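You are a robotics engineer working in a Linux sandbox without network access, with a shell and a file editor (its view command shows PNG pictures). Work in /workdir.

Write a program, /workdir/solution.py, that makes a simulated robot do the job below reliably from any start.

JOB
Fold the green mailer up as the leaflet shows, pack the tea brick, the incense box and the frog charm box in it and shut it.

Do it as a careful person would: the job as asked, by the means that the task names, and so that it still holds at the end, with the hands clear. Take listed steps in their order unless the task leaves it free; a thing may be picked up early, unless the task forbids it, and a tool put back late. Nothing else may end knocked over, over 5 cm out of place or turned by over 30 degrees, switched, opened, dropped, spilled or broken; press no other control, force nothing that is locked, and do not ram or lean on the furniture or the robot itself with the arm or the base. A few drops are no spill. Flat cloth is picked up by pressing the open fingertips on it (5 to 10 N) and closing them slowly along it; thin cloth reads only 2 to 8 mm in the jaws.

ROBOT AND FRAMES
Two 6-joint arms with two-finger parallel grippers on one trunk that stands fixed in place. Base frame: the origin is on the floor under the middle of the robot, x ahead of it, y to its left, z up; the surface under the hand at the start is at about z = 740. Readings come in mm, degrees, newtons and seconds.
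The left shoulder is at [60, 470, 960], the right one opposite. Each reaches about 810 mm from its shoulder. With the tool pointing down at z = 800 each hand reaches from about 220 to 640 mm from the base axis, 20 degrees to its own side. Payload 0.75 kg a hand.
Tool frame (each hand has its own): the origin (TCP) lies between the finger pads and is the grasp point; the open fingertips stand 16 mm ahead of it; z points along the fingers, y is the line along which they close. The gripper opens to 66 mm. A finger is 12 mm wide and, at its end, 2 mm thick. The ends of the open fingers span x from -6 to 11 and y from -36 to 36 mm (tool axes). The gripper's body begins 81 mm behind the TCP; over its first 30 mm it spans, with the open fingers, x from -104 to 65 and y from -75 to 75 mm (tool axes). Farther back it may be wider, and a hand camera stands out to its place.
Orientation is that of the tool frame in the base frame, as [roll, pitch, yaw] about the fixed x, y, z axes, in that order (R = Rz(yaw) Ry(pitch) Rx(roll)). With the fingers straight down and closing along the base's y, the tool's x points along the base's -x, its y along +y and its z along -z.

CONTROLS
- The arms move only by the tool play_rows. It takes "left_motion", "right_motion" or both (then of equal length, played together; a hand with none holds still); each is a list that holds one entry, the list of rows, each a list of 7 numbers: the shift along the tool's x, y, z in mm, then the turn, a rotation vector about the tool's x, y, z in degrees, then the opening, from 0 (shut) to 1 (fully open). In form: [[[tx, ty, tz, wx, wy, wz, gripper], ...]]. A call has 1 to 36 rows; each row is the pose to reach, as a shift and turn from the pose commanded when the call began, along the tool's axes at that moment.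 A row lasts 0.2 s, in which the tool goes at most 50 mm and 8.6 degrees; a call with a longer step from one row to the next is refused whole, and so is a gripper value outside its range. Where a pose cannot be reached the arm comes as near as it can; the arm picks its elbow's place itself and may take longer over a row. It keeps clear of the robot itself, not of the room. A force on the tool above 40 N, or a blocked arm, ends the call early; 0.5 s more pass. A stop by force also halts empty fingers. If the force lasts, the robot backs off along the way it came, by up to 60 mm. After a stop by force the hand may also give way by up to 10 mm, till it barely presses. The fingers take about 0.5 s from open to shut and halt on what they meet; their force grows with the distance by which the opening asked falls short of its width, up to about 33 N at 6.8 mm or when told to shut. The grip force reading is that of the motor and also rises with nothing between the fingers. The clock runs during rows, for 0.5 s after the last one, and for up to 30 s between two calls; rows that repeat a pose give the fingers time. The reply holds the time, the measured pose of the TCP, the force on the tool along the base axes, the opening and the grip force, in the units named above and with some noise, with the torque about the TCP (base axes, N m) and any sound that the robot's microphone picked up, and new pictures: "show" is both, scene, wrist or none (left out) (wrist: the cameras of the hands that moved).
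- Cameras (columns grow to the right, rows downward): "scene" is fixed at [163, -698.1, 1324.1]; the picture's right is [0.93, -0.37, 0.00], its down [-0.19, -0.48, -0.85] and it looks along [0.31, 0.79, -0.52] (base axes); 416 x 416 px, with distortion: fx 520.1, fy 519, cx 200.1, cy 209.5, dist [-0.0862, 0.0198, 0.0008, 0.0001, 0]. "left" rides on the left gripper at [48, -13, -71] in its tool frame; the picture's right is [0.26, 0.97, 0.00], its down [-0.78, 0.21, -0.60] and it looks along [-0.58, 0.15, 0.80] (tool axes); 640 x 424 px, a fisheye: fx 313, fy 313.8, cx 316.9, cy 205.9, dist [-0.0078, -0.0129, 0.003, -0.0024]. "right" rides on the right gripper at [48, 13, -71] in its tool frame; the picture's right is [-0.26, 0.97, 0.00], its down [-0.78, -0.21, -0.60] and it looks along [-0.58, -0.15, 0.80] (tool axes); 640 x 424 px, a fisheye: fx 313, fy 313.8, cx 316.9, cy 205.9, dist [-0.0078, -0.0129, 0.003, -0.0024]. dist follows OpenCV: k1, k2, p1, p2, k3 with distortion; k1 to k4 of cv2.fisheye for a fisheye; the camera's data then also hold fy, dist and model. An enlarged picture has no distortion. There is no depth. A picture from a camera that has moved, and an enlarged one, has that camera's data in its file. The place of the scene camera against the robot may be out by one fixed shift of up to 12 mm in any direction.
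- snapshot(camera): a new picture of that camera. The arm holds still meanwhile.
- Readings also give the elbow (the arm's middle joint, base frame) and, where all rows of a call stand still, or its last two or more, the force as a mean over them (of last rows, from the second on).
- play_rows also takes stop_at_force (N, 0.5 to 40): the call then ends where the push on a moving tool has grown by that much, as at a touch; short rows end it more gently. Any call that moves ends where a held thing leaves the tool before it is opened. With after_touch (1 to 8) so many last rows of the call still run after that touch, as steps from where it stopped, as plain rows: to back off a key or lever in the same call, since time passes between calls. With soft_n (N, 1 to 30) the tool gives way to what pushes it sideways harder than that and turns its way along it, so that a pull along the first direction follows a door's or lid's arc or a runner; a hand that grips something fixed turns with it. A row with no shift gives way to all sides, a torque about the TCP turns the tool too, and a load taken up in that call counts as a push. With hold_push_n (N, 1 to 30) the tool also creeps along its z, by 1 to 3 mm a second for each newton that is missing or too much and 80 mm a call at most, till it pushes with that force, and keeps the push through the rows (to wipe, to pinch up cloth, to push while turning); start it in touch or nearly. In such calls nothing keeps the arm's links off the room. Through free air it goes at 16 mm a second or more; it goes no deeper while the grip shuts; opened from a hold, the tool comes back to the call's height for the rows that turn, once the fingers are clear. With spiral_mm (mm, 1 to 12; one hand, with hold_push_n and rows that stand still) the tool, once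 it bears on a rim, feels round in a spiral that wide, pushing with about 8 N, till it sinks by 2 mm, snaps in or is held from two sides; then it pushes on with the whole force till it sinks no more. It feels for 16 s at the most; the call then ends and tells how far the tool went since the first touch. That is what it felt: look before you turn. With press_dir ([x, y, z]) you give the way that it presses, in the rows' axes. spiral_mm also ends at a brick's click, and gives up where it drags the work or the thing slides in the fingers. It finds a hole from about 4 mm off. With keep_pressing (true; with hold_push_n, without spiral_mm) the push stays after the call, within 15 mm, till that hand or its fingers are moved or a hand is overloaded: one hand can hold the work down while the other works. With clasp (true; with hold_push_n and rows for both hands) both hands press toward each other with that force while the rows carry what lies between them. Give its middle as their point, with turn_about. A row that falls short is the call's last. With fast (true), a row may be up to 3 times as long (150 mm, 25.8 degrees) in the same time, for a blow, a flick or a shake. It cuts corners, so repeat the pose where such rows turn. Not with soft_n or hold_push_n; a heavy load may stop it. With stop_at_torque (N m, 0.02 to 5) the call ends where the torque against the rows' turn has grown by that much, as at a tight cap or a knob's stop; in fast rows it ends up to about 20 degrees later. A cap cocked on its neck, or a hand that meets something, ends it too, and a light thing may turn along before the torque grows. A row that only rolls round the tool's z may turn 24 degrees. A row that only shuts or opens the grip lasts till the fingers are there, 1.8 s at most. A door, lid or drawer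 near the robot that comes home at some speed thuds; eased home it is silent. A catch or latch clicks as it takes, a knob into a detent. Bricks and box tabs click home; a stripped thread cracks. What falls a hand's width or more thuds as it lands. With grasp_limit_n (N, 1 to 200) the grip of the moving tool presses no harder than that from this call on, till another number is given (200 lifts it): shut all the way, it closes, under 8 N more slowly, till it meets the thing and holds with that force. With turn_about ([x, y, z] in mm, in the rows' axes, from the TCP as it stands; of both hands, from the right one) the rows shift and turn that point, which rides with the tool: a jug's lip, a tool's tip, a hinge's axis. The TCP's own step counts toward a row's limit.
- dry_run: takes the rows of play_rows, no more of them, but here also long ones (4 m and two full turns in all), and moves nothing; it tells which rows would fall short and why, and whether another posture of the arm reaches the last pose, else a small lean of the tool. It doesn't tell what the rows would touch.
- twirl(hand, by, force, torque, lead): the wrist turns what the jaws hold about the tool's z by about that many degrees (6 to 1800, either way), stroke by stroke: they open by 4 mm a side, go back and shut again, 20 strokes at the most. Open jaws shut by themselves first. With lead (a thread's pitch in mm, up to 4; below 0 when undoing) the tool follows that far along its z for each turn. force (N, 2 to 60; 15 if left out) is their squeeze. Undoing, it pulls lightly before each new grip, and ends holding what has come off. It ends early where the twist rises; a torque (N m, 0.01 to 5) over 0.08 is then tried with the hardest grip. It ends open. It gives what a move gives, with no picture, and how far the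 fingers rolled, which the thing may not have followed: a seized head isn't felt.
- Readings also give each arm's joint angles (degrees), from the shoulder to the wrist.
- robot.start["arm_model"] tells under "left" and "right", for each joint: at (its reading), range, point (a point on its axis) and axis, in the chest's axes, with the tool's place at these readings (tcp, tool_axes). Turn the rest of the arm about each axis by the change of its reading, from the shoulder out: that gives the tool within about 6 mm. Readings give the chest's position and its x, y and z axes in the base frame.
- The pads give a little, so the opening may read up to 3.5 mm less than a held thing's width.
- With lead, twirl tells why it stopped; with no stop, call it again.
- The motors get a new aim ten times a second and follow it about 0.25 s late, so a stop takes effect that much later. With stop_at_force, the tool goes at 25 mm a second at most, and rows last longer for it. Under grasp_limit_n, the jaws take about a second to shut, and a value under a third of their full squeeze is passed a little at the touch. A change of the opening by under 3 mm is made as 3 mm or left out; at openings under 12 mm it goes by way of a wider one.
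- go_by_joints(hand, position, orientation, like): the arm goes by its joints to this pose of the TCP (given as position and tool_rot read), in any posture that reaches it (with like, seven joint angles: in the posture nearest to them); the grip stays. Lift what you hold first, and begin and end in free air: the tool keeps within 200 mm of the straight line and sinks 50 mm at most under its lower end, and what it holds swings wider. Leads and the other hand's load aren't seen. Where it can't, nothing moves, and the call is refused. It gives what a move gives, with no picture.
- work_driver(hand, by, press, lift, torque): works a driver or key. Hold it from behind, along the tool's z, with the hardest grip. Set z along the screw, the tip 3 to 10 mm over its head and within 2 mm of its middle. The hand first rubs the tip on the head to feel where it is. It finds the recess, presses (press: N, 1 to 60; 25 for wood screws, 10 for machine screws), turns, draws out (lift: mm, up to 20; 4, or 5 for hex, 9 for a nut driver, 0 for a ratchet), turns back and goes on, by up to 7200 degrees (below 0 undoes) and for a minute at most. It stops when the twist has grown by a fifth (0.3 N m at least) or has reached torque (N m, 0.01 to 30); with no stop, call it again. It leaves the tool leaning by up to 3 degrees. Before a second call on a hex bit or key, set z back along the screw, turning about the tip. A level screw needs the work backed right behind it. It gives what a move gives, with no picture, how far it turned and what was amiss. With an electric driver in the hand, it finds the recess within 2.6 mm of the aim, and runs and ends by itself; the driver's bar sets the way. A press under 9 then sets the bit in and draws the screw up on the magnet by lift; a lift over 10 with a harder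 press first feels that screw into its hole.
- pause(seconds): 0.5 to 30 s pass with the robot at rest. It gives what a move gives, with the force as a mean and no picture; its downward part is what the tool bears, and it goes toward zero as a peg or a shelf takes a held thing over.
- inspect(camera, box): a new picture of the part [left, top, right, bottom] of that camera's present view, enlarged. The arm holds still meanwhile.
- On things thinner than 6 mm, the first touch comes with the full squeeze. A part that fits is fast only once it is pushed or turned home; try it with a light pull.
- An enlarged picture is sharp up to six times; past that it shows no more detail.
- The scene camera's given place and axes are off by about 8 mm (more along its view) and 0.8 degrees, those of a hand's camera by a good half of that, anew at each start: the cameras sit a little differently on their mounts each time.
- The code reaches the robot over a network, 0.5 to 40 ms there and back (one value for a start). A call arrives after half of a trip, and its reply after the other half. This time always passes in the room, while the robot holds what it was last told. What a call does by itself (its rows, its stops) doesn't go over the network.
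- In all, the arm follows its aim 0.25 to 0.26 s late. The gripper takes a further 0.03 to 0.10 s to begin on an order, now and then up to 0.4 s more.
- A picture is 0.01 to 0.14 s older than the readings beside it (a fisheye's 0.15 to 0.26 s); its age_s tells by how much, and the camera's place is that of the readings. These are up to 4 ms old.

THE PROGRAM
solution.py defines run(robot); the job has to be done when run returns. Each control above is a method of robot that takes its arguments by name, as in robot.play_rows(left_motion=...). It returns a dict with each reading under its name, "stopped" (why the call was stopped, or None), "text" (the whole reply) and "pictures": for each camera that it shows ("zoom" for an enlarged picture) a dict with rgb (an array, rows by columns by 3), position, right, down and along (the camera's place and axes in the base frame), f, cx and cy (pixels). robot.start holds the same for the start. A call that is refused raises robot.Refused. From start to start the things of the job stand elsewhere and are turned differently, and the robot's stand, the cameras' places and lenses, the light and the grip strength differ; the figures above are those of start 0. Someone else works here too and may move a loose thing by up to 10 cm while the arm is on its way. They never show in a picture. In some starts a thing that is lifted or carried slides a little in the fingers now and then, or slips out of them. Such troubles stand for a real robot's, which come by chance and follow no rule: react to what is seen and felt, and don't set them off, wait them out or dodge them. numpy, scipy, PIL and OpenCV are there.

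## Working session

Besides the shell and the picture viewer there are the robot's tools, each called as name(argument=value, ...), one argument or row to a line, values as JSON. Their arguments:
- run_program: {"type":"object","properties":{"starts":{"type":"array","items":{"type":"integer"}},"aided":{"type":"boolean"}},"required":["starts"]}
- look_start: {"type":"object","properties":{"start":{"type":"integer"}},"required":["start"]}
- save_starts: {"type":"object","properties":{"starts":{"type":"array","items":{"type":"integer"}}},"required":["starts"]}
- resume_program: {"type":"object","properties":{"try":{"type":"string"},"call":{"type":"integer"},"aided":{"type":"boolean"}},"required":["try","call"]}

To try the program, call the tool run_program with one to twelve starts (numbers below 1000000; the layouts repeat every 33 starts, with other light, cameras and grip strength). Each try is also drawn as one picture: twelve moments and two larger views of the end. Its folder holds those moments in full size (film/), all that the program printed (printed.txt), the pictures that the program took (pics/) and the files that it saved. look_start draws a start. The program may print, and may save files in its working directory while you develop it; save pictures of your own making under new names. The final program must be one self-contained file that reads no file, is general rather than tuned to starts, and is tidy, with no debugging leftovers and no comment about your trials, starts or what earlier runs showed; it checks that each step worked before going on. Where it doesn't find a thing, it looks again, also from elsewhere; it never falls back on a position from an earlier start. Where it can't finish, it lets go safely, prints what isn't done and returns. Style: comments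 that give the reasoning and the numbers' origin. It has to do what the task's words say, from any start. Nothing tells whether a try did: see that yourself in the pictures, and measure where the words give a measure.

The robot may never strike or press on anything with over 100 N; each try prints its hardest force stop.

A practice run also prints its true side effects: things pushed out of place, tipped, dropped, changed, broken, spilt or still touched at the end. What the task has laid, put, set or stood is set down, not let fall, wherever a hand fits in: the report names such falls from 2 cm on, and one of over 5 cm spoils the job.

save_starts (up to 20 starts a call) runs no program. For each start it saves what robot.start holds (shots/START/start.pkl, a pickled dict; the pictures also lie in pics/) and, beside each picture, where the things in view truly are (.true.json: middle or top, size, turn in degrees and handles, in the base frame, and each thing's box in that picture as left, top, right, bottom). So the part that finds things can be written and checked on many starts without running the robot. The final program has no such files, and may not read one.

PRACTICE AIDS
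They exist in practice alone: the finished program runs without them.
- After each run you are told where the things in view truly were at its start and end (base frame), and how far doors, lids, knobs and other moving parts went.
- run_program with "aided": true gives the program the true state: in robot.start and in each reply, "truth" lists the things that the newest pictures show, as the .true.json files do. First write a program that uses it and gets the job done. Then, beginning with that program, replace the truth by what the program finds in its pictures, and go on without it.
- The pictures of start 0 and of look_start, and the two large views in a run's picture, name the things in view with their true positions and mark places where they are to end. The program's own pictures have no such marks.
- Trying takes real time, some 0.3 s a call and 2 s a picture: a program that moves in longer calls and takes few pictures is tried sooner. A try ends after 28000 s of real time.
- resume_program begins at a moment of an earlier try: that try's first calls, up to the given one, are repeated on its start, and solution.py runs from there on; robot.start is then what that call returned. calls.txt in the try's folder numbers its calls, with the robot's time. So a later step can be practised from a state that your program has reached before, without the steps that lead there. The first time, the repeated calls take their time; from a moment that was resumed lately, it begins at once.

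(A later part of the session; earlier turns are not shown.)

```bash
cd /workdir/src && cat a_math.py b_arm.py c_card.py f_job.py
```

```text
import itertools
import re

import cv2
import numpy as np
from scipy.optimize import least_squares
from scipy.spatial.transform import Rotation

# Units are mm, degrees and newtons throughout.
X, Y, UP = np.eye(3)
NONE = np.zeros(3)
TABLE = 740.0


class Trouble(Exception):
    """A step did not work; the text says what is amiss."""


def vec(*numbers):
    return np.array(numbers, float)


def sin(angle):
    return np.sin(np.radians(angle))


def cos(angle):
    return np.cos(np.radians(angle))


def atan2(y, x):
    return np.degrees(np.arctan2(y, x))


def wrap(angle):
    return (angle + 180) % 360 - 180


def norm(v):
    return float(np.linalg.norm(v))


def turn(vector):
    return Rotation.from_rotvec(np.radians(vector)).as_matrix()


def turn_of(matrix):
    return np.degrees(Rotation.from_matrix(matrix).as_rotvec())


def ry(angle):
    c, s = cos(angle), sin(angle)
    return np.array([[c, 0, s], [0, 1, 0], [-s, 0, c]])


def rz(angle):
    c, s = cos(angle), sin(angle)
    return np.array([[c, -s, 0], [s, c, 0], [0, 0, 1]])


def upright(yaw, lean_x=0, lean_y=0):
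    """A tool that points down with its camera looking toward `yaw` (it closes across that way),
    then leant so that the wrist goes toward +x and +y by the given angles."""
    return turn([-lean_y, lean_x, 0]) @ rz(yaw) @ ry(180)


def steps(first, last, most):
    """Values after `first` up to `last`, at most `most` apart."""
    return np.linspace(first, last, int(np.ceil(abs(last - first) / most - 1e-9)) + 1)[1:]


# ---------------------------------------------------------------------------------------------------------------
# Arms and hands

# The hand in its tool frame, measured in the cameras' pictures. A finger tapers: for each z, its least and
# greatest x and its thickness. The blocks are the finger rail, the motor, the two cameras and the wrist.
TIP = vec(3.5, 0, 16)
FINGER = np.array([(-72, -23, 24, 31), (-62, -23, 24, 31), (-50, -31, 32, 27), (-41, -27, 28, 26), (-29, -22, 21, 23),
                   (-14, -14.5, 16, 16.5), (4, -6, 11, 8), (10, -2.5, 8, 4.5), (16, .5, 6.5, 1.5)])
BLOCKS = np.array([[(-30, -79, -98), (30, 79, -72)], [(-42, -36, -135), (35, 36, -72)],
                   [(35, -24, -92), (63, 24, -70)], [(-118, -23, -130), (-75, 23, -97)],
                   [(-85, -20, -136), (-40, 20, -110)], [(-30, -30, -230), (30, 30, -135)]], float)
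# The trunk's deck overhangs the near edge of the table: how far it juts out, and its lower and upper side.
DECK = (175, 815, 855)


def block_points(low, high, spacing=12):
    axes = [np.linspace(a, b, int((b - a) / spacing) + 2) for a, b in zip(low, high)]
    points = np.stack(np.meshgrid(*axes, indexing='ij'), -1).reshape(-1, 3)
    return points[((points == low) | (points == high)).any(1)]


BODY_POINTS = np.vstack([block_points(*block) for block in BLOCKS])
FINGER_POINTS = np.array([(x, y, z) for z, a, b, t in FINGER for x in np.linspace(a, b, 4) for y in (0, t / 2, t)])


def hand_points(tcp, axes, grip):
    finger = FINGER_POINTS + 33 * grip * Y
    return np.vstack([finger, finger * [1, -1, 1], BODY_POINTS]) @ axes.T + tcp


def hand_distance(tcp, axes, grip, points):
    """How near the given points come to a hand; 0 where one is inside it, and 50 at most."""
    local = (points - tcp) @ axes
    local = local[(np.abs(local + (28, 0, 107)) < (140, 130, 173)).all(1)]
    if not len(local):
        return 50.0
    outside = np.maximum(np.abs(local - BLOCKS.mean(1)[:, None]) - np.diff(BLOCKS, axis=1) / 2, 0)
    body = np.sqrt(np.einsum('bpk,bpk->bp', outside, outside).min())
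    x, y, z = local[:, 0], np.abs(local[:, 1]) - 33 * grip, local[:, 2]
    low, high, thick = (np.interp(z, FINGER[:, 0], FINGER[:, k]) for k in (1, 2, 3))
    gaps = np.c_[.9 * np.maximum(low - x, x - high), np.maximum(-y, .9 * (y - thick)), np.maximum(z - 16, -72 - z)]
    return min(body, np.linalg.norm(np.maximum(gaps, 0), axis=1).min(), 50.0)


def deck_distance(points):
    front, low, high = DECK
    above = np.maximum(points[:, 2] - high, low - points[:, 2])
    return np.hypot(np.maximum(points[:, 0] - front, 0), np.maximum(above, 0)).min()


class Arm:
    """One arm: its kinematics, its calibration and what it was last told."""

    REAL = [0, 1, 3, 4, 5, 6]  # the third of the seven joints listed is fixed

    def __init__(self, start, name):
        model = start['arm_model'][name]
        points = np.array(model['point'])[self.REAL]
        self.name, self.sign = name, 1 if name == 'left' else -1
        self.limits = np.array(model['range'])[self.REAL]
        self.shoulder = points[1] + np.round(start['chest position'])
        upper = points[2] - points[1]
        self.upper, self.fore = norm(upper), norm(points[4] - points[2])
        self.reach = norm(model['tcp'] - points[4])
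        self.kink = atan2(norm(upper[:2]), upper[2]) - model['at'][1]
        # What the readings are off by: six joint zeros, the arm's foot, the camera's place and its turn.
        self.errors = np.zeros(15)
        self.read(start)
        self.goal, self.sent = self.q.copy(), self.q.copy()
        self.grip, self.push = self.gap / 66, NONE

    def chain(self, q):
        """TCP, tool axes, and a point and the axis of each joint."""
        waist = rz(-self.sign * q[0])
        forearm = waist @ ry(q[1] + q[2])
        rolled = forearm @ rz(-self.sign * q[3])
        tool = rolled @ ry(q[4]) @ rz(-self.sign * q[5])
        elbow = self.shoulder + self.upper * waist @ vec(sin(q[1] + self.kink), 0, cos(q[1] + self.kink))
        wrist = elbow + self.fore * forearm[:, 2]
        points = np.array([self.shoulder, self.shoulder, elbow, wrist, wrist, wrist])
        axes = np.array([-self.sign * UP, waist[:, 1], waist[:, 1], -self.sign * forearm[:, 2], rolled[:, 1],
                         -self.sign * tool[:, 2]])
        return wrist + self.reach * tool[:, 2], tool, points, axes

    def jacobian(self, q):
        tcp, _, points, axes = self.chain(q)
        return np.vstack([np.radians(np.cross(axes, tcp - points).T), axes.T])

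    def read(self, reply):
        """Take the readings over. The pose is given more finely than the joints, so it refines them."""
        if self.name + '_position' not in reply:
            return
        q = np.array(reply[self.name + '_joint angles'])[self.REAL]
        tcp, tool = self.chain(q)[:2]
        seen = Rotation.from_euler('xyz', reply[self.name + '_tool_rot'], degrees=True).as_matrix()
        miss = np.r_[reply[self.name + '_position'] - tcp, turn_of(seen @ tool.T)]
        weight = vec(10, 10, 10, 20, 20, 20)
        system = np.vstack([self.jacobian(q) * weight[:, None], 30 * np.eye(6)])
        self.q = q + np.linalg.lstsq(system, np.r_[miss * weight, np.zeros(6)], rcond=None)[0]
        self.gap = reply[self.name + '_finger_gap']
        self.force = np.array(reply[self.name + '_wrist_force'])

    def pose(self, q, errors=None):
        """Where the TCP and its axes truly are when the joints read q."""
        errors = self.errors if errors is None else errors
        tcp, tool = self.chain(q + errors[:6])[:2]
        return tcp + errors[6:9], tool

    def postures(self, tcp, tool):
        """The joint readings that give this true pose: none, or the wrist bent either way."""
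        to_wrist = tcp - self.errors[6:9] - self.reach * tool[:, 2] - self.shoulder
        span, bearing = norm(to_wrist), atan2(to_wrist[1], to_wrist[0])
        if span > self.upper + self.fore - 2 or span < 100:
            return []
        slope = atan2(norm(to_wrist[:2]), to_wrist[2])
        upper = slope - np.degrees(np.arccos((self.upper ** 2 + span ** 2 - self.fore ** 2) / (2 * self.upper * span)))
        fore = slope + np.degrees(np.arccos((self.fore ** 2 + span ** 2 - self.upper ** 2) / (2 * self.fore * span)))
        rest = (rz(bearing) @ ry(fore)).T @ tool
        roll, bend = atan2(rest[1, 2], rest[0, 2]), atan2(norm(rest[:2, 2]), rest[2, 2])
        spin = atan2(rest[2, 1], -rest[2, 0])
        found = [vec(-self.sign * bearing, upper - self.kink, fore - upper + self.kink, -self.sign * wrap(roll + half),
                     way * bend, -self.sign * wrap(spin + half)) - self.errors[:6] for half, way in ((0, 1), (180, -1))]
        return [q for q in found if self.margin(q) > 1]

    def margin(self, q):
        return min((q - self.limits[:, 0]).min(), (self.limits[:, 1] - q).min())

    def ease(self, q):
        """Degrees to spare before a joint's stop, or the stretched elbow or wrist, where control gets poor."""
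        return min(self.margin(q) + 15, abs(q[4]), q[2] - self.kink)

    def command(self, q, heading):
        """The joints to ask for so that the soft arm is at q and exerts self.push, its joints going the ways `heading`.

        Sag, friction band and stiffness (N m per degree) are fitted to the gap between commands and readings.
        """
        tcp, _, points, axes = self.chain(q)
        at_wrist, at_tcp = (-(np.cross(p - points, UP) * axes).sum(1) for p in (points[4], tcp))
        sag = vec(0, -1.22 * at_wrist[1] / 400, -.33 * at_wrist[2] / 250, -.0023 * at_tcp[3], -.001 * at_tcp[4], 0)
        band = vec(.18, 1.05 * at_wrist[1] / 400, .4 * at_wrist[2] / 250, .15, .25, .15)
        torque = np.cross(axes, tcp - points) @ self.push / 1000
        # Under load the friction is less sure, so a lead that would take from the push is left out.
        heading = np.where(heading * torque < -.3, 0, heading)
        return q + sag + band * heading + torque / vec(2.6, 3.8, 6.2, 1.1, 2.2, .5)

    def camera(self, picture, q, errors=None):
        """A picture of the hand's camera, with the camera put where it truly was."""
        errors = self.errors if errors is None else errors
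        (read_at, read_axes), (at, axes) = self.chain(q)[:2], self.pose(q, errors)
        change = axes @ turn(errors[12:]) @ read_axes.T
        place = at + axes @ (read_axes.T @ (picture['position'] - read_at) + errors[9:12])
        return dict(picture, position=place, **{k: change @ picture[k] for k in ('right', 'down', 'along')})


# ---------------------------------------------------------------------------------------------------------------
# The mailer
#
# Its frame has the origin on the table under the middle of the base, x toward the lid and y to the left. The
# die-cut was measured in enlarged pictures of the flat blank. The card is 3 mm thick and hinges about its middle.

CARD = 3.0
WALL, LID, TUCK, TUCK_END = 50.5, 117.6, 215.0, 277.7  # creases and end along x
EAR, WING, SIDE, TOP, INNER, INNER_END = 84.9, 77.1, 88.3, 155.2, 162.1, 228.1  # and along y
BASE_POINTS = [(0, -40), (0, -20), (0, -55)]


def both(half):
    return half + [(x, -y) for x, y in half[::-1]]


def mirrored(outline, x=1, y=1):
    return [(a * x, b * y) for a, b in outline][::x * y]


def die_cut():
    """For each panel: the one it hangs on, the way from that to it, its crease's distance that way, its outline."""
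    ear = [(116, EAR), (114.6, 106.7), (99.8, 132.1), (58, 132.1), (54.1, 128.2), (53.8, EAR)]
    wing = [(210.2, WING), (189.2, 135.8), (162, 135.8), (138.9, 115.7), (126.6, 99.5), (121.3, 85.1), (120.3, WING)]
    panels = {
        'base': (None, X, 0, both([(WALL, SIDE), (-WALL, SIDE)])),
        'front': ('base', -X, WALL, both([(-WALL, 86), (-117.8, 86), (-117.8, 10.8), (-110, 7.7), (-107, 2)])),
        'back': ('base', X, WALL, both([(LID, 86), (WALL, 86)])),
        'lid': ('back', X, LID, both([(TUCK, 78.1), (LID, 78.1)])),
        'tuck': ('lid', X, TUCK, both([(TUCK_END, 51.1), (274.6, 61.4), (266.3, 69.6), (255.8, 72.8), (TUCK, 72.8)]))}
    for s in (1, -1):
        panels['front ear', s] = ('front', s * Y, EAR, mirrored(ear, -1, s))
        panels['back ear', s] = ('back', s * Y, EAR, mirrored(ear, 1, s))
        panels['wing', s] = ('lid', s * Y, WING, mirrored(wing, 1, s))
        panels['side', s] = ('base', s * Y, SIDE, mirrored([(52, SIDE), (52, TOP), (-52, TOP), (-52, SIDE)], 1, s))
        panels['top', s] = (('side', s), s * Y, TOP, mirrored([(48, TOP), (48, INNER), (-48, INNER), (-48, TOP)], 1, s))
        panels['inner', s] = (('top', s), s * Y, INNER, mirrored(
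            [(48, INNER), (45, INNER_END), (9, INNER_END), (8, 231.2), (-8, 231.2), (-9, INNER_END), (-45, INNER_END),
             (-48, INNER)], 1, s))
    return {name: (parent, way, crease, np.c_[outline, np.full(len(outline), CARD / 2)])
            for name, (parent, way, crease, outline) in panels.items()}


def fill(outline, spacing=7):
    """Points over a flat panel and along its edges."""
    low, high = outline.min(0), outline.max(0)
    contour = outline[:, :2].astype(np.float32)
    inside = [(x, y, CARD / 2) for x in np.arange(low[0], high[0], spacing) for y in np.arange(low[1], high[1], spacing)
              if cv2.pointPolygonTest(contour, (x, y), False) > 0]
    edges = [np.linspace(a, b, int(norm(b - a) / spacing) + 2) for a, b in zip(outline, np.roll(outline, -1, 0))]
    return np.vstack([np.reshape(inside, (-1, 3))] + edges)


PANELS = die_cut()
PANEL_POINTS = {name: fill(panel[3]) for name, panel in PANELS.items()}


def folded(folds, axes=np.eye(3), shift=NONE):
    """For each panel the turn and shift that take it from the flat blank to its place."""
    placed = {None: (axes, shift)}
    for name, (parent, way, crease, _) in PANELS.items():
        axes, shift = placed[parent]
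        hinge, fold = way * crease + UP * CARD / 2, turn(np.cross(way, UP) * folds.get(name, 0))
        placed[name] = axes @ fold, shift + axes @ (hinge - fold @ hinge)
    return placed


def set_after(angle):
    """Where a crease comes to rest after being bent this far: it keeps a good half, beyond the first 10 degrees."""
    return .57 * max(angle - 10, 0)


class Flap:
    """Creases that are bent together, and the point of a panel's cut edge by which they are worked."""

    def __init__(self, creases, panel, edge, gives=()):
        self.creases, self.panel, self.edge, self.gives = creases, panel, edge, dict(gives)
        self.way = PANELS[panel][1]

    def along(self, angle):
        """The way from the crease to the edge, when the flap is bent by `angle`."""
        return self.way * cos(angle) + UP * sin(angle)

    def tool(self, stance, lean):
        """A hand that leans the flap's way. The stance tells how far it looks, and leans, to the left of that."""
        look, aside = stance
        return turn(np.cross(UP, self.way) * lean) @ rz(atan2(self.way[1], self.way[0])) @ upright(look, 0, aside)


class Mailer:
    """Where the mailer lies and how far each crease is folded."""

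    def __init__(self, x, y, yaw, folds=()):
        self.x, self.y, self.yaw = x, y, yaw
        self.folds = {**dict.fromkeys(PANELS, 0.0), **dict(folds)}

    @property
    def origin(self):
        return vec(self.x, self.y, TABLE)

    def changed(self, changes):
        """A copy with other values for 'x', 'y', 'yaw' or folds."""
        place = [changes.get(k, getattr(self, k)) for k in ('x', 'y', 'yaw')]
        return Mailer(*place, {name: changes.get(name, fold) for name, fold in self.folds.items()})

    def value(self, key):
        return self.folds[key] if key in self.folds else getattr(self, key)

    def placements(self):
        return folded(self.folds, rz(self.yaw), self.origin)

    def cloud(self, without=()):
        placed = self.placements()
        return np.vstack([points @ placed[name][0].T + placed[name][1] for name, points in PANEL_POINTS.items()
                          if name not in without])


# ---------------------------------------------------------------------------------------------------------------
# The job

class Job(Hands):
    # Joints from which a hand sees the blank. They differ as much as they can, so that the views tell the
    # errors of the arm's joints apart from those of the camera's mount.
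    SURVEY = [(45, 5, 100, 0, 65, -20), (69, 39, 59, -36, 85, -112), (39, 54, 42, 9, 90, -144), (26, 30, 98, 51, 77, -43),
              (28, 1, 142, 70, 54, -42), (38, 21, 128, 149, 30, 75), (74, 45, 58, -13, 85, 76), (60, 5, 95, 0, 75, 40)]

    def survey(self):
        """Looks at the flat blank from many postures, which places it and calibrates both arms against it."""
        for arm in self.arms.values():
            self.anchor(arm)
        self.park(self.arms[-1])
        for _ in range(3):
            views = []
            for arm in self.arms.values():
                for q in self.SURVEY:
                    self.swing(arm, vec(*q), 1)
                    views.append(self.photo(arm))
                self.park(arm)
            mailer, _ = search_blank([arm.camera(picture, q) for arm, q, picture in views])
            mailer, agreeing = fit_arms(views, mailer)
            if agreeing >= 6:
                self.mailer = mailer
                return views
        raise Trouble('the flat mailer was not found')
```

```bash
cd /workdir/src && cat d_see.py lib.py z_dev.py t3.py t4.py dry.py; cat ../runs/067_start22/marks.txt; cat ../dev/v.sh; cat ../tmp/dump.py
```

```text
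# ---------------------------------------------------------------------------------------------------------------
# Seeing the mailer

def project(picture, points):
    """Pixels of points given in the base frame."""
    offset = np.atleast_2d(points) - picture['position']
    x, y, z = (offset @ picture[k] for k in ('right', 'down', 'along'))
    k = picture.get('dist')
    if picture.get('model') == 'fisheye':
        radius = np.hypot(x, y) + 1e-9
        angle = np.arctan2(radius, z)
        inner = np.minimum(angle, 1.3) ** 2  # the lens's polynomial means nothing outside the picture
        scale = angle * (1 + inner * (k[0] + inner * (k[1] + inner * (k[2] + inner * k[3])))) / radius
        u, v = x * scale, y * scale
    else:
        u, v = x / np.maximum(z, 1), y / np.maximum(z, 1)
        if k is not None:
            square = np.minimum(u * u + v * v, 1)
            scale = 1 + square * (k[0] + square * k[1])
            u, v = u * scale, v * scale
    return np.c_[picture['f'] * u + picture['cx'], picture.get('fy', picture['f']) * v + picture['cy']]


def developed(picture):
    """The picture with two more layers: how green and how bright each pixel is."""
    rgb = cv2.GaussianBlur(picture['rgb'].astype(np.float32), (0, 0), .7) + 6
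    return dict(picture, green=2 * rgb[..., 1] / (rgb[..., 0] + rgb[..., 2]) - 1, bright=rgb.mean(2))


def sample(layer, pixels, outside=-1.):
    pixels = pixels.astype(np.float32)
    rows = pixels.reshape(-1, 1, 2) if pixels.ndim == 2 else pixels
    found = cv2.remap(layer, rows[..., 0], rows[..., 1], cv2.INTER_LINEAR, borderValue=outside)
    return found.reshape(pixels.shape[:-1])


def shifted(picture, change):
    spin = turn(change[3:])
    return dict(picture, position=picture['position'] + change[:3],
                **{k: spin @ picture[k] for k in ('right', 'down', 'along')})


def search_blank(pictures, cell=4):
    """The flat blank's rough place: the best match of its shape with the green seen on the table."""
    x, y = np.meshgrid(np.arange(-200, 960, cell), np.arange(-640, 640, cell), indexing='ij')
    ground = np.stack([x, y, np.full(x.shape, TABLE + CARD)], -1).reshape(-1, 3)
    votes = np.zeros(x.shape, np.float32)
    for picture in pictures:
        pixels = project(picture, ground).reshape(*x.shape, 2)
        green, bright = sample(picture['green'], pixels), sample(picture['bright'], pixels)
        votes += np.where(green > .25, 1, np.where(bright > 90, -1, 0))  # the dark arms tell nothing
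    votes = np.clip(votes / 2, -1, 1)
    half, best = 320 // cell, (-1e9,)
    for yaw in range(-180, 180, 3):
        shape = np.zeros((2 * half + 1,) * 2, np.float32)
        for panel in PANELS.values():
            cv2.fillPoly(shape, [np.int32((panel[3] @ rz(yaw).T)[:, 1::-1] / cell + half + .5)], 1)
        shape = 2 * shape - cv2.dilate(shape, np.ones((13, 13)))
        _, score, _, (column, row) = cv2.minMaxLoc(cv2.matchTemplate(votes, shape, cv2.TM_CCORR) / np.abs(shape).sum())
        best = max(best, (score, x[row + half, 0], y[0, column + half], yaw))
    return Mailer(*map(float, best[1:])), best[0]


def edge_samples(outline, spacing=3):
    """Points along a panel's edges, and the edges' directions."""
    found = []
    for a, b in zip(outline, np.roll(outline, -1, 0)):
        length = norm(b - a)
        if length > 6:
            along = (b - a) / length
            found += [(a + s * along, along) for s in np.linspace(2, length - 2, int(length / spacing))]
    return np.array(found)


PANEL_EDGES = {name: edge_samples(panel[3]) for name, panel in PANELS.items()}


def skyline(picture, mailer):
    """Where the model's green meets the background: panels, points on the flat blank, pixels, outward normals."""
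    mask = np.zeros(picture['green'].shape, np.float32)
    names, flat, pixels, normals = [], [], [], []
    placed = mailer.placements()
    for name in PANELS:
        axes, shift = placed[name]
        face = UP * CARD / 2 * np.sign((picture['position'] - shift) @ axes[:, 2] - CARD / 2)
        points, along = PANEL_EDGES[name][:, 0] + face, PANEL_EDGES[name][:, 1]
        at, ahead, outside = (project(picture, (points + step) @ axes.T + shift)
                              for step in (0, along, np.cross(along, UP)))
        cv2.fillPoly(mask, [np.int32(at * 8)], 1, shift=3)
        normal = (ahead - at)[:, ::-1] * [1, -1]
        normal *= (np.sign(((outside - at) * normal).sum(1)) / (np.linalg.norm(normal, axis=1) + 1e-9))[:, None]
        names += [list(PANELS).index(name)] * len(at)
        flat.append(points), pixels.append(at), normals.append(normal)
    flat, pixels, normals = map(np.vstack, (flat, pixels, normals))
    across = sample(mask, pixels[:, None] + normals[:, None] * vec(-4, 2.5, 5, 8)[:, None])
    keep = (across[:, 0] > .5) & (np.abs(across[:, 1:]).max(1) < .1)
    return np.array(names)[keep], flat[keep], pixels[keep], normals[keep]


def match_skyline(picture, mailer, span):
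    """Pairs points of the model's skyline with the nearest step from green to table within `span` pixels."""
    names, flat, pixels, normals = skyline(picture, mailer)
    is_green = picture['green'] > .25
    if not len(names) or is_green.sum() < 200:
        return names[:0], flat[:0], pixels[:0], normals[:0]
    level, light = np.median(picture['green'][is_green]), np.median(picture['bright'][is_green])
    walk = np.arange(-span - 3, span + 3.1, .5)
    line = pixels[:, None] + normals[:, None] * walk[:, None]
    green, bright = sample(picture['green'], line) / level, sample(picture['bright'], line) / light
    # Half the card's greenness marks the edge; 3 pixels on it must be neither green nor the dark of a hand.
    step = ((green[:, 6:-7] > .5) & (green[:, 7:-6] <= .5) & (green[:, :-13] > .7) & (green[:, 13:] < .3)
            & (bright[:, 13:] > .8))
    nearest = np.where(step, np.abs(walk[6:-7]), 1e9).argmin(1)
    rows = np.arange(len(names))
    before, after = green[rows, nearest + 6], green[rows, nearest + 7]
    found = pixels + normals * (walk[nearest + 6] + .5 * (before - .5) / np.maximum(before - after, 1e-6))[:, None]
    keep = step.any(1)
    return names[keep], flat[keep], found[keep], normals[keep]


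def edge_misses(picture, mailer, matches):
    names, flat, found, normals = matches
    placed = mailer.placements()
    axes, shift = (np.array([placed[name][k] for name in PANELS])[names] for k in (0, 1))
    return ((project(picture, np.einsum('nij,nj->ni', axes, flat) + shift) - found) * normals).sum(1)


def robust_fit(misses, first, span):
    return least_squares(misses, first, loss='soft_l1' if span > 8 else 'cauchy', f_scale=max(.7, span / 6))


def fit_camera(picture, mailer, spans):
    """The picture with its camera moved so that the model lies on the blank, or None if it won't."""
    change = np.zeros(6)
    for span in spans:
        matches = match_skyline(shifted(picture, change), mailer, span)
        if len(matches[0]) < 80:
            return None
        fit = robust_fit(lambda c: np.r_[edge_misses(shifted(picture, c), mailer, matches), c[:3] / 30, c[3:] / 8],
                         change, span)
        change = fit.x
    return shifted(picture, change) if np.median(np.abs(fit.fun)) < .4 else None


def fit_arms(views, mailer):
    """Finds the arms' errors and the blank's place from views (arm, joints, picture); returns the place and how
    many views of the worse arm agree with it."""
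    arms = list({arm.name: arm for arm, _, _ in views}.values())
    # How large each error may be: the wrist sags most, and the foot is tied loosely since only the gap between
    # the two arms matters.
    spread = np.tile([.5, .5, .5, 1.5, 3, .5, 8, 3, 2, 3, 3, 3, .5, .5, .5], len(arms))
    for spans in ((40, 25, 15, 8, 5, 3), (20, 10, 5, 3, 3)):
        fitted = [(arm, q, picture, fit_camera(arm.camera(picture, q), mailer, spans)) for arm, q, picture in views]
        fitted = [view for view in fitted if view[3]]

        def misses(values):
            errors = dict(zip(arms, values[3:].reshape(-1, 15)))
            spin, origin = rz(values[2] - mailer.yaw), vec(*values[:2], TABLE)
            found = []
            for arm, q, picture, seen in fitted:
                camera = arm.camera(picture, q, errors[arm])
                found += [camera['position'] - origin - spin @ (seen['position'] - mailer.origin),
                          120 * sum(np.cross(spin @ seen[k], camera[k]) for k in ('right', 'down', 'along'))]
            return np.r_[np.ravel(found), values[3:] / spread]

        first = np.r_[mailer.x, mailer.y, mailer.yaw, np.ravel([arm.errors for arm in arms])]
        fit = least_squares(misses, first, loss='soft_l1')
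        for arm, errors in zip(arms, fit.x[3:].reshape(-1, 15)):
            arm.errors = errors
        mailer = Mailer(*fit.x[:3])
    agree = np.abs(fit.fun[:6 * len(fitted)]).reshape(-1, 6).max(1) < 4
    return mailer, min(sum(ok and view[0] is arm for ok, view in zip(agree, fitted)) for arm in arms)


def other_pts(b,arm): o=b.arms[-arm.sign]; return hand_points(*o.pose(o.goal),o.grip)
def hold_front(b,avoid,y=-55):
    arm=b.other; first=b.fold('front')
    def stroke(look,aside):
        def at(a,grip=0,depth=24): return b.riding('front',Pose((-117.8+depth,y,1.5),ry(-90)@upright(look,0,aside)),{'front':a}).moved(grip=grip)
        return [at(first,.5,-40),at(first,.5),at(first),at(first)],[at(a) for a in steps(first,91,3)]
    o={(l,a):stroke(l,a) for l in(90,-90) for a in(0,-12,-24,-36)}
    enter,pull=o[b.choose(arm,{k:sum(v,[]) for k,v in o.items()},['front',('front ear',-1),('back ear',-1)],avoid)]
    b.approach(arm,enter+pull); b.go(arm,*enter,speed=10); b.go(arm,*pull,*[pull[-1].moved(push=-10*UP)]*2,speed=4); b.expect({'front':91}); b.peek('front held')
def let_go(b,arm,grip=.5,back=70):
    p=b.aim(arm).moved(push=NONE); b.go(arm,p,p,*[p.moved(grip=grip)]*3,p.moved(-back*p.axes[:,2],grip=grip),speed=10)
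def hold_back(b,avoid):
    arm,ear=b.other,('back ear',-1); first,splay=b.fold('back'),b.fold(ear)
    def stroke(look,lean):
        poses=[]
        for angle in [first,*steps(first,92,4)]:
            shape={'back':angle,ear:splay}; across=b.placed(ear,shape)[0][:,2]; down=turn(lean*Y)@-UP; down=down-across*(down@across); down,across=down/norm(down),across*look
            poses.append(Pose(b.spot(ear,vec(WALL+25,-EAR-38,CARD/2),shape),np.c_[np.cross(across,down),across,down]))
        return [poses[0].moved(-70*poses[0].axes[:,2],grip=.5),poses[0].moved(grip=.5),poses[0],poses[0]],poses
    o={(l,a):stroke(l,a) for l in(1,-1) for a in(-36,-30,-22,-15)}
    enter,pull=o[b.choose(arm,{k:sum(v,[]) for k,v in o.items()},['back',ear,('front ear',-1)],avoid)]
    b.approach(arm,enter+pull); b.go(arm,*enter,speed=10); b.peek('ear'); b.go(arm,*pull,*[pull[-1].moved(push=-8*UP)]*2,speed=4); b.expect({'back':92}); b.peek('back held')
def roll_poses(b,wait=83):
    inner=('inner',1); side,curl=b.fold(('side',1)),b.fold(('top',1))+b.fold(inner)
    def tip(side,curl,reach): return b.spot(inner,vec(0,INNER+reach,-1.5),{('side',1):side,('top',1):.5*curl,inner:.5*curl})
    def tool(lean): return turn(-12*Y)@upright(180,0,lean)
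    rise=[finger_at(tip(side+k*(wait-side),curl+max(k,0)*(50-curl),40)+14*(1-k)*Y,tool(10+10*max(k,0)),Y) for k in [-.25,*steps(-.25,1,.1)]]
    rise=[rise[0].moved(vec(0,15,50)),*rise]; over=[]
    for curl in steps(50,176,5):
        point=tip(np.interp(curl,(100,125),(wait,90)),curl,np.interp(curl,(50,100,140,180),(40,36,40,44))); lean=np.interp(curl,(80,125),(20,0)); outside=SIDE+np.interp(curl,(100,125),(30,2.5))
        over.append(finger_at(point,tool(lean),Y,min((outside-point[1])/cos(lean)/66,1)))
    return rise+over[:10],over[10:]
def press_top(b,forces=(4,8,12,16,20)):
    b.locate(); p=Pose((0,83,70),turn(-12*Y)@upright(270,0,0))
    b.approach(b.own,[p.moved(40*UP),p]); b.go(b.own,p.moved(10*UP)); b.go(b.own,p,speed=2); b.peek('touch')
    for f in forces: b.go(b.own,*[p.moved(push=-f*UP)]*2); b.peek(f)
    b.lift_off(b.own); b.peek('off')
INNERF=Flap([('top',1),('inner',1)],('inner',1),(22,INNER_END))

def hold_walls(b,avoid,force=9):
    arm=b.other
    def on_ear(wall,r,angle): return b.spot((wall+' ear',-1),vec(PANELS[wall][1][0]*(WALL+64.1-(r-21.8)*.583),-EAR-r,1.5),{wall:angle})
    rs={w:min(np.arange(23,42),key=lambda r:abs(abs(on_ear(w,r,b.fold(w))[0])-39)) for w in('front','back')}
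    def stroke(look,heading,lean):
        axes=rz(-heading)@upright(look,0,-lean); low=np.sign(-axes[2,0]); touch=axes@vec(8.5*low,0,-12); poses=[]
        for k in [0,*steps(0,1,.05)]:
            f,k=[on_ear(w,r,b.fold(w)+k*(92-b.fold(w))) for w,r in rs.items()]
            poses.append(Pose((f+k)/2-touch,axes,min((k[0]-f[0]-12)/66,1)))
        return [poses[0].moved(vec(0,-50,25)),poses[0].moved(8*UP),poses[0]],poses
    o={(l,h,a):stroke(l,h,a) for l in(90,-90) for h in(0,10) for a in(66,72,78)}
    m=b.mailer; b.expect({'front':92,'back':92})
    enter,pull=o[b.choose(arm,{k:v[1][-3:] for k,v in o.items()},['front','back',('front ear',-1),('back ear',-1)],avoid)]; b.mailer=m
    b.approach(arm,enter+pull); b.go(arm,*enter[1:],speed=6); b.peek('on ears')
    def pk(t): b.peek(t); print('    holder',b.where(arm).at.round(1),(b.where(arm).at-b.aim(arm).at).round(1),arm.gap)
    b.go(arm,*[pull[0].moved(push=-force*UP*k) for k in(.3,.6,1,1)]); pk('pressed')
    pull=[p.moved(push=-force*UP) for p in pull]; n=len(pull)//3
    for k in range(0,len(pull),n): b.go(arm,*pull[k:k+n],speed=4); pk(k)
    b.expect({'front':90,'back':90})
import pickle, time, traceback
from PIL import Image
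np.set_printoptions(precision=1, suppress=True, linewidth=200)
TRUE={'front wall':'front','back wall':'back','lid':'lid','tuck flap':'tuck'}
for _w,_s in(('left',1),('right',-1)):
    for _a,_b in(('front ear','front ear'),('back ear','back ear'),('lid wing','wing'),('outer wall','side'),('wall top','top'),('inner wall','inner')): TRUE[f'{_w} {_a}']=(_b,_s)
def short(k): return k if isinstance(k,str) else ''.join(w[0] for w in k[0].split()).upper()+'-+'[k[1]>0]
class Dev(Job):
    def __init__(s,robot):
        super().__init__(robot); s.log=[]; s.T={}; s.n=0; s.k=0; s.off=np.zeros(3)
        s.scene={k:v for k,v in robot.start.get('pictures',{}).get('scene',{}).items() if k!='rgb'}
        if 'STATE' in globals():
            st=min(map(pickle.loads,STATE),key=lambda st:sum(norm(a.q-st['arms'][k]['q']) for k,a in s.arms.items()))
            for k,a in s.arms.items(): a.__dict__.update(st['arms'][k])
            s.__dict__.update(st['rest']); s.mailer=Mailer(*st['mailer']); s.face(s.side)
        s.note(robot.start,'start')
    def mark(s,name):
        m=s.mailer
        st={'arms':{k:a.__dict__ for k,a in s.arms.items()},'mailer':(m.x,m.y,m.yaw,m.folds),'rest':{k:v for k,v in s.__dict__.items() if k not in('robot','arms','own','other','mailer','log')}}
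        pickle.dump(st,open(f'state_{name}.pkl','wb')); open('marks.txt','a').write(f'{name} {s.n}\n')
    def note(s,r,control):
        for t in r.get('truth') or []: s.T[t['name'].replace('green mailer ','')]=dict(t,n=s.n)
        m=s.mailer
        s.log.append(dict(r,control=control,n=s.n,side=s.side,mailer=m and (m.x,m.y,m.yaw,dict(m.folds)),arm={k:dict(q=a.q,goal=a.goal,gap=a.gap,errors=a.errors,grip=a.grip,sent=a.sent,push=a.push) for k,a in s.arms.items()}))
    def call(s,control,**kw):
        r=super().call(control,**kw); s.n+=1; s.note(r,control)
        odd=[l for l in r['text'].split('\n') if not l.startswith(('left_','right_','chest','time')) and 'joints allow' not in l and l.strip()]
        if odd and control=='play_rows': print('!',s.n,str(odd)[:250])
        return r
    def true_place(s):
        t=s.T['green mailer']; A=[(0,0)]; B=[t['centre'][:2]]
        for n,xy in(('front wall',(-50.5,0)),('back wall',(50.5,0)),('left outer wall',(0,88.3)),('right outer wall',(0,-88.3))):
            if n in s.T and s.T[n]['n']==t['n']: A.append(xy); B.append(s.T[n]['pivot'][:2])
        A=np.array(A,float);B=np.array(B,float)
        return least_squares(lambda x:np.r_[(A@rz(x[2])[:2,:2].T+x[:2]-B).ravel(),wrap(x[2]-t['yaw']-90)],[*B[0],wrap(t['yaw']+90)]).x
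    def true_folds(s,age=99999): return {k:s.T[n]['now'] for n,k in TRUE.items() if n in s.T and s.T[n]['n']>=s.n-age}
    def tie(s):
        p=s.true_place(); m=s.mailer; d=m.yaw-p[2]; s.off=np.r_[vec(m.x,m.y)-rz(d)[:2,:2]@p[:2],d]
    def cheat(s):
        s.show(); p=s.true_place(); xy=rz(s.off[2])[:2,:2]@p[:2]+s.off[:2]; s.mailer=Mailer(*xy,p[2]+s.off[2],{**s.mailer.folds,**s.true_folds(1)})
    def show(s,tag='',at=(40,0,40),mm=230,cams=()):
        P=s.mailer.origin+s.frame@vec(*at); sc=s.scene; uv=project(sc,P)[0]; r=mm*sc['f']/norm(P-sc['position'])
        out=s.call('inspect',camera='scene',box=[int(x) for x in(max(0,uv[0]-r),max(0,uv[1]-r),min(416,uv[0]+r),min(416,uv[1]+r))])
        if not tag: return
        s.k+=1; Image.fromarray(out['pictures']['zoom']['rgb']).save(f'v{s.k:02d}_{tag}.png')
        for a in cams: Image.fromarray(s.photo(a)[2]['rgb']).save(f'v{s.k:02d}_{tag}_{a.name}.png')
        if not s.T: print(tag); return
        t=s.T['green mailer']; miss=lambda a:','.join('%.0f'%x for x in s.where(a).at-s.aim(a).at)
        print(tag,f'own {miss(s.own)} oth {miss(s.other)} m',*['%.0f'%x for x in(*s.true_place(),t['tilt'])],'|',s.changes())
    def peek(s,tag=''):
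        s.show(); t=s.T['green mailer']; F=s.frame.T; a=s.own; o=s.other; p=s.true_place()
        f=lambda v,k=0:' '.join(f'%.{k}f'%x for x in v)
        print(tag,'at',f(s.where(a).at,1),'miss',f(s.where(a).at-s.aim(a).at,1),'F',f(F@a.force),'gap',a.gap,s.log[-2].get(a.name+'_finger_force'),'| oF',f(F@o.force),'| m',f((*p,t['tilt']),1),s.changes())
    def changes(s):
        seen=s.__dict__.setdefault('seen',{}); new={k:v for k,v in s.true_folds(1).items() if abs(v-seen.get(k,0))>.7}; seen.update(new)
        return ' '.join(f'{short(k)}={v:.1f}' for k,v in new.items())
    def report(s,*w): print('  ',*[round(x,1) if isinstance(x,float) else x for x in w])
    def report_view(s,tag): s.show(tag)
    def locate(s): s.cheat()
    def save(s):
        pickle.dump(s.log,open('log.pkl','wb'))
def run(robot):
    b=Dev(robot)
    try: trial(b)
    except Exception as e:
        print('FAIL',b.n,repr(e)[:200],[f'{f.name}:{f.lineno}' for f in traceback.extract_tb(e.__traceback__)][1:7])
        if b.mailer: b.show('ERR')
    finally: b.save()
def zoom(s,arm,P,mm,tag):
    pic=s.photo(arm)[2]; cam=arm.camera(pic,arm.q); B=s.mailer.origin+s.frame@vec(*P); uv=project(cam,B)[0]; r=mm*cam['f']/norm(B-cam['position'])
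    out=s.call('inspect',camera=arm.name,box=[int(x) for x in(max(0,uv[0]-r),max(0,uv[1]-r),min(640,uv[0]+r),min(424,uv[1]+r))])
    s.k+=1; Image.fromarray(out['pictures']['zoom']['rgb']).save(f'v{s.k:02d}_{tag}.png')
Dev.zoom=zoom
def trial(b):
    dry=hasattr(b,'acc')
    if dry: b.expect({'back':60,'front':20,'tuck':15})
    b.face(-1); b.locate(); b.raise_back(); b.mark('back'); b.raise_front(); b.mark('front')
    for k in range(3):
        b.locate()
        if abs(b.mailer.yaw)<3 and abs(b.mailer.x-385)<8: break
        b.slide(385,0,0)
    b.mark('square')
    for s in(1,-1):
        b.face(s); b.fold_ear('back',170); b.fold_ear('front',170)
    if dry: b.expect({'back':64,'front':64})
    b.mark('ears'); b.locate(); b.stand_back_wall(); b.mark('stood')
    for s in(1,-1):
        b.face(s); b.scoop(INNERF,70,[(12,10),(0,-20)],9); b.make_side(); b.mark(f'side{s}')
def trial(b):
  b.expect({'front':83,'back':83}); x,y,yaw=385,0,0
  step, spin = b.frame.T @ (vec(x, y, TABLE) - b.mailer.origin), wrap(yaw - b.mailer.yaw)
  C=b.standing()
  for arm in (b.own,b.other):
    for along,out in [(0,175),(0,150),(0,125),(0,100),(0,50),(20,150),(0,0)]:
      best=[]
      for look,lean,ahead in itertools.product(range(0,360,30),(0,12,24,36),(0,-12,12)):
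        axes=upright(look*arm.sign,ahead,lean*arm.sign); sc=[]
        for k in(0,.5,1):
          at=b.to_base(Pose(rz(spin*k)@vec(along,out*arm.sign,4)+step*k,rz(spin*k)@axes))
          sc.append((max(map(arm.ease,arm.postures(*at)),default=0),deck_distance(hand_points(*at,0)),hand_distance(*at,0,C) if k==0 else 50))
        sc=np.min(sc,0); best.append((min(sc[0],sc[1],sc[2]+12),look,lean,ahead,*sc.round()))
      print(arm.name,along,out,*[np.array(v) for v in sorted(best)[-2:]])
# dry.py trial.py : runs a trial without the robot, printing margins per move
import pickle,glob,sys,time,os
open('/workdir/tmp/all.py','w').write(''.join(open(f).read() for f in sorted(glob.glob('/workdir/src/[a-y]_*.py'))+['/workdir/src/z_dev.py','/workdir/src/lib.py']+sys.argv[1:2]))
exec(compile(open('/workdir/tmp/all.py').read(),'/workdir/tmp/all.py','exec'))
class Fake: start=pickle.load(open('/workdir/shots/14/start.pkl','rb'))
class Dry(Dev):
    def __init__(s):
        super().__init__(Fake); s.mailer=Mailer(*eval(os.environ.get("M","350,0,-45"))); s.acc={}
        for a in s.arms.values(): a.goal=a.q=a.sent=s.PARK.copy()
    def call(s,c,**k):
        for a in s.arms.values(): a.q=a.goal.copy()
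        return {'stopped':None,'text':''}
    def by_joints(s,a,q): a.goal=a.q=a.sent=q.copy()
    def play(s,tr,**o):
        for a,rows in tr.items():
            o=s.arms[-a.sign]; O=hand_points(*o.pose(o.goal),o.grip); C=s.standing()
            for q,g,_ in rows:
                p,R=a.pose(q); P=hand_points(p,R,g)
                v=[a.ease(q),deck_distance(P),hand_distance(p,R,g,O) if len(tr)==1 else 60,P[-len(BODY_POINTS):,2].min()-TABLE]
                s.acc[a.name]=np.minimum(s.acc.get(a.name,[999]*4),v)
        super().play(tr)
    def show(s,tag='',**k):
        if tag: print(f'{tag:10s}',*[f"{h} ease/deck/hand/table {v.round().astype(int)}" for h,v in s.acc.items()]); s.acc={}
    def cheat(s): pass
    def peek(s,t): pass
    def mark(s,n): pass
    def tie(s): pass
    def survey(s): pass
    def report(s,*w): w[0] in("pin","look","poke","choose") and print("  ",*w)
t=time.time(); trial(Dry()); print('cpu %.0f'%(time.time()-t))
back 156
front 178
square 199
ears 274
stood 293
raised1 334
lifted1 347
side1 361
raised-1 397
lifted-1 410
side-1 424
#!/bin/bash
# v.sh cols width pattern : sheet of the newest run's saved views
d=$(ls -d /workdir/runs/* | tail -1); [ -n "$RUN" ] && d=$(ls -d /workdir/runs/$RUN*|tail -1); cols=$1; w=$2; shift 2
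f=""; for p in "$@"; do f="$f $(ls $d/$p)"; done
python3 /workdir/dev/sheet.py $cols $w $f
import sys
exec(open('/workdir/dev/env2.py').read())
L=load(sys.argv[1]); a0,a1=int(sys.argv[2]),int(sys.argv[3])
st=pickle.load(open('/workdir/shots/14/start.pkl','rb')); A={1:Arm(st,'left'),-1:Arm(st,'right')}
for d in L:
    if not a0<=d['n']<=a1: continue
    if d['control']!='play_rows':
        T=[t for t in d.get('truth') or [] if t['name']=='green mailer']
        print(d['n'],d['control'],*[(t['centre'],t['yaw']+90) for t in T]); continue
    m=Mailer(*d['mailer']); F=rz(m.yaw)@np.diag([1,d['side'],1]); o=[]
    for k in(d['side'],-d['side']):
        s=d['arm'][k]; f=lambda q:(lambda p,R:F.T@(p+R@TIP-m.origin))(*A[k].pose(q,s['errors']))
        o.append(f"{f(s['goal']).round().astype(int)} miss {f(s['q'])-f(s['goal'])} gap {s['gap']:.0f} F {(F.T@d[A[k].name+'_wrist_force']).round().astype(int)}")
    print(d['n'],'%.0f'%d['time'],' | '.join(o))
```

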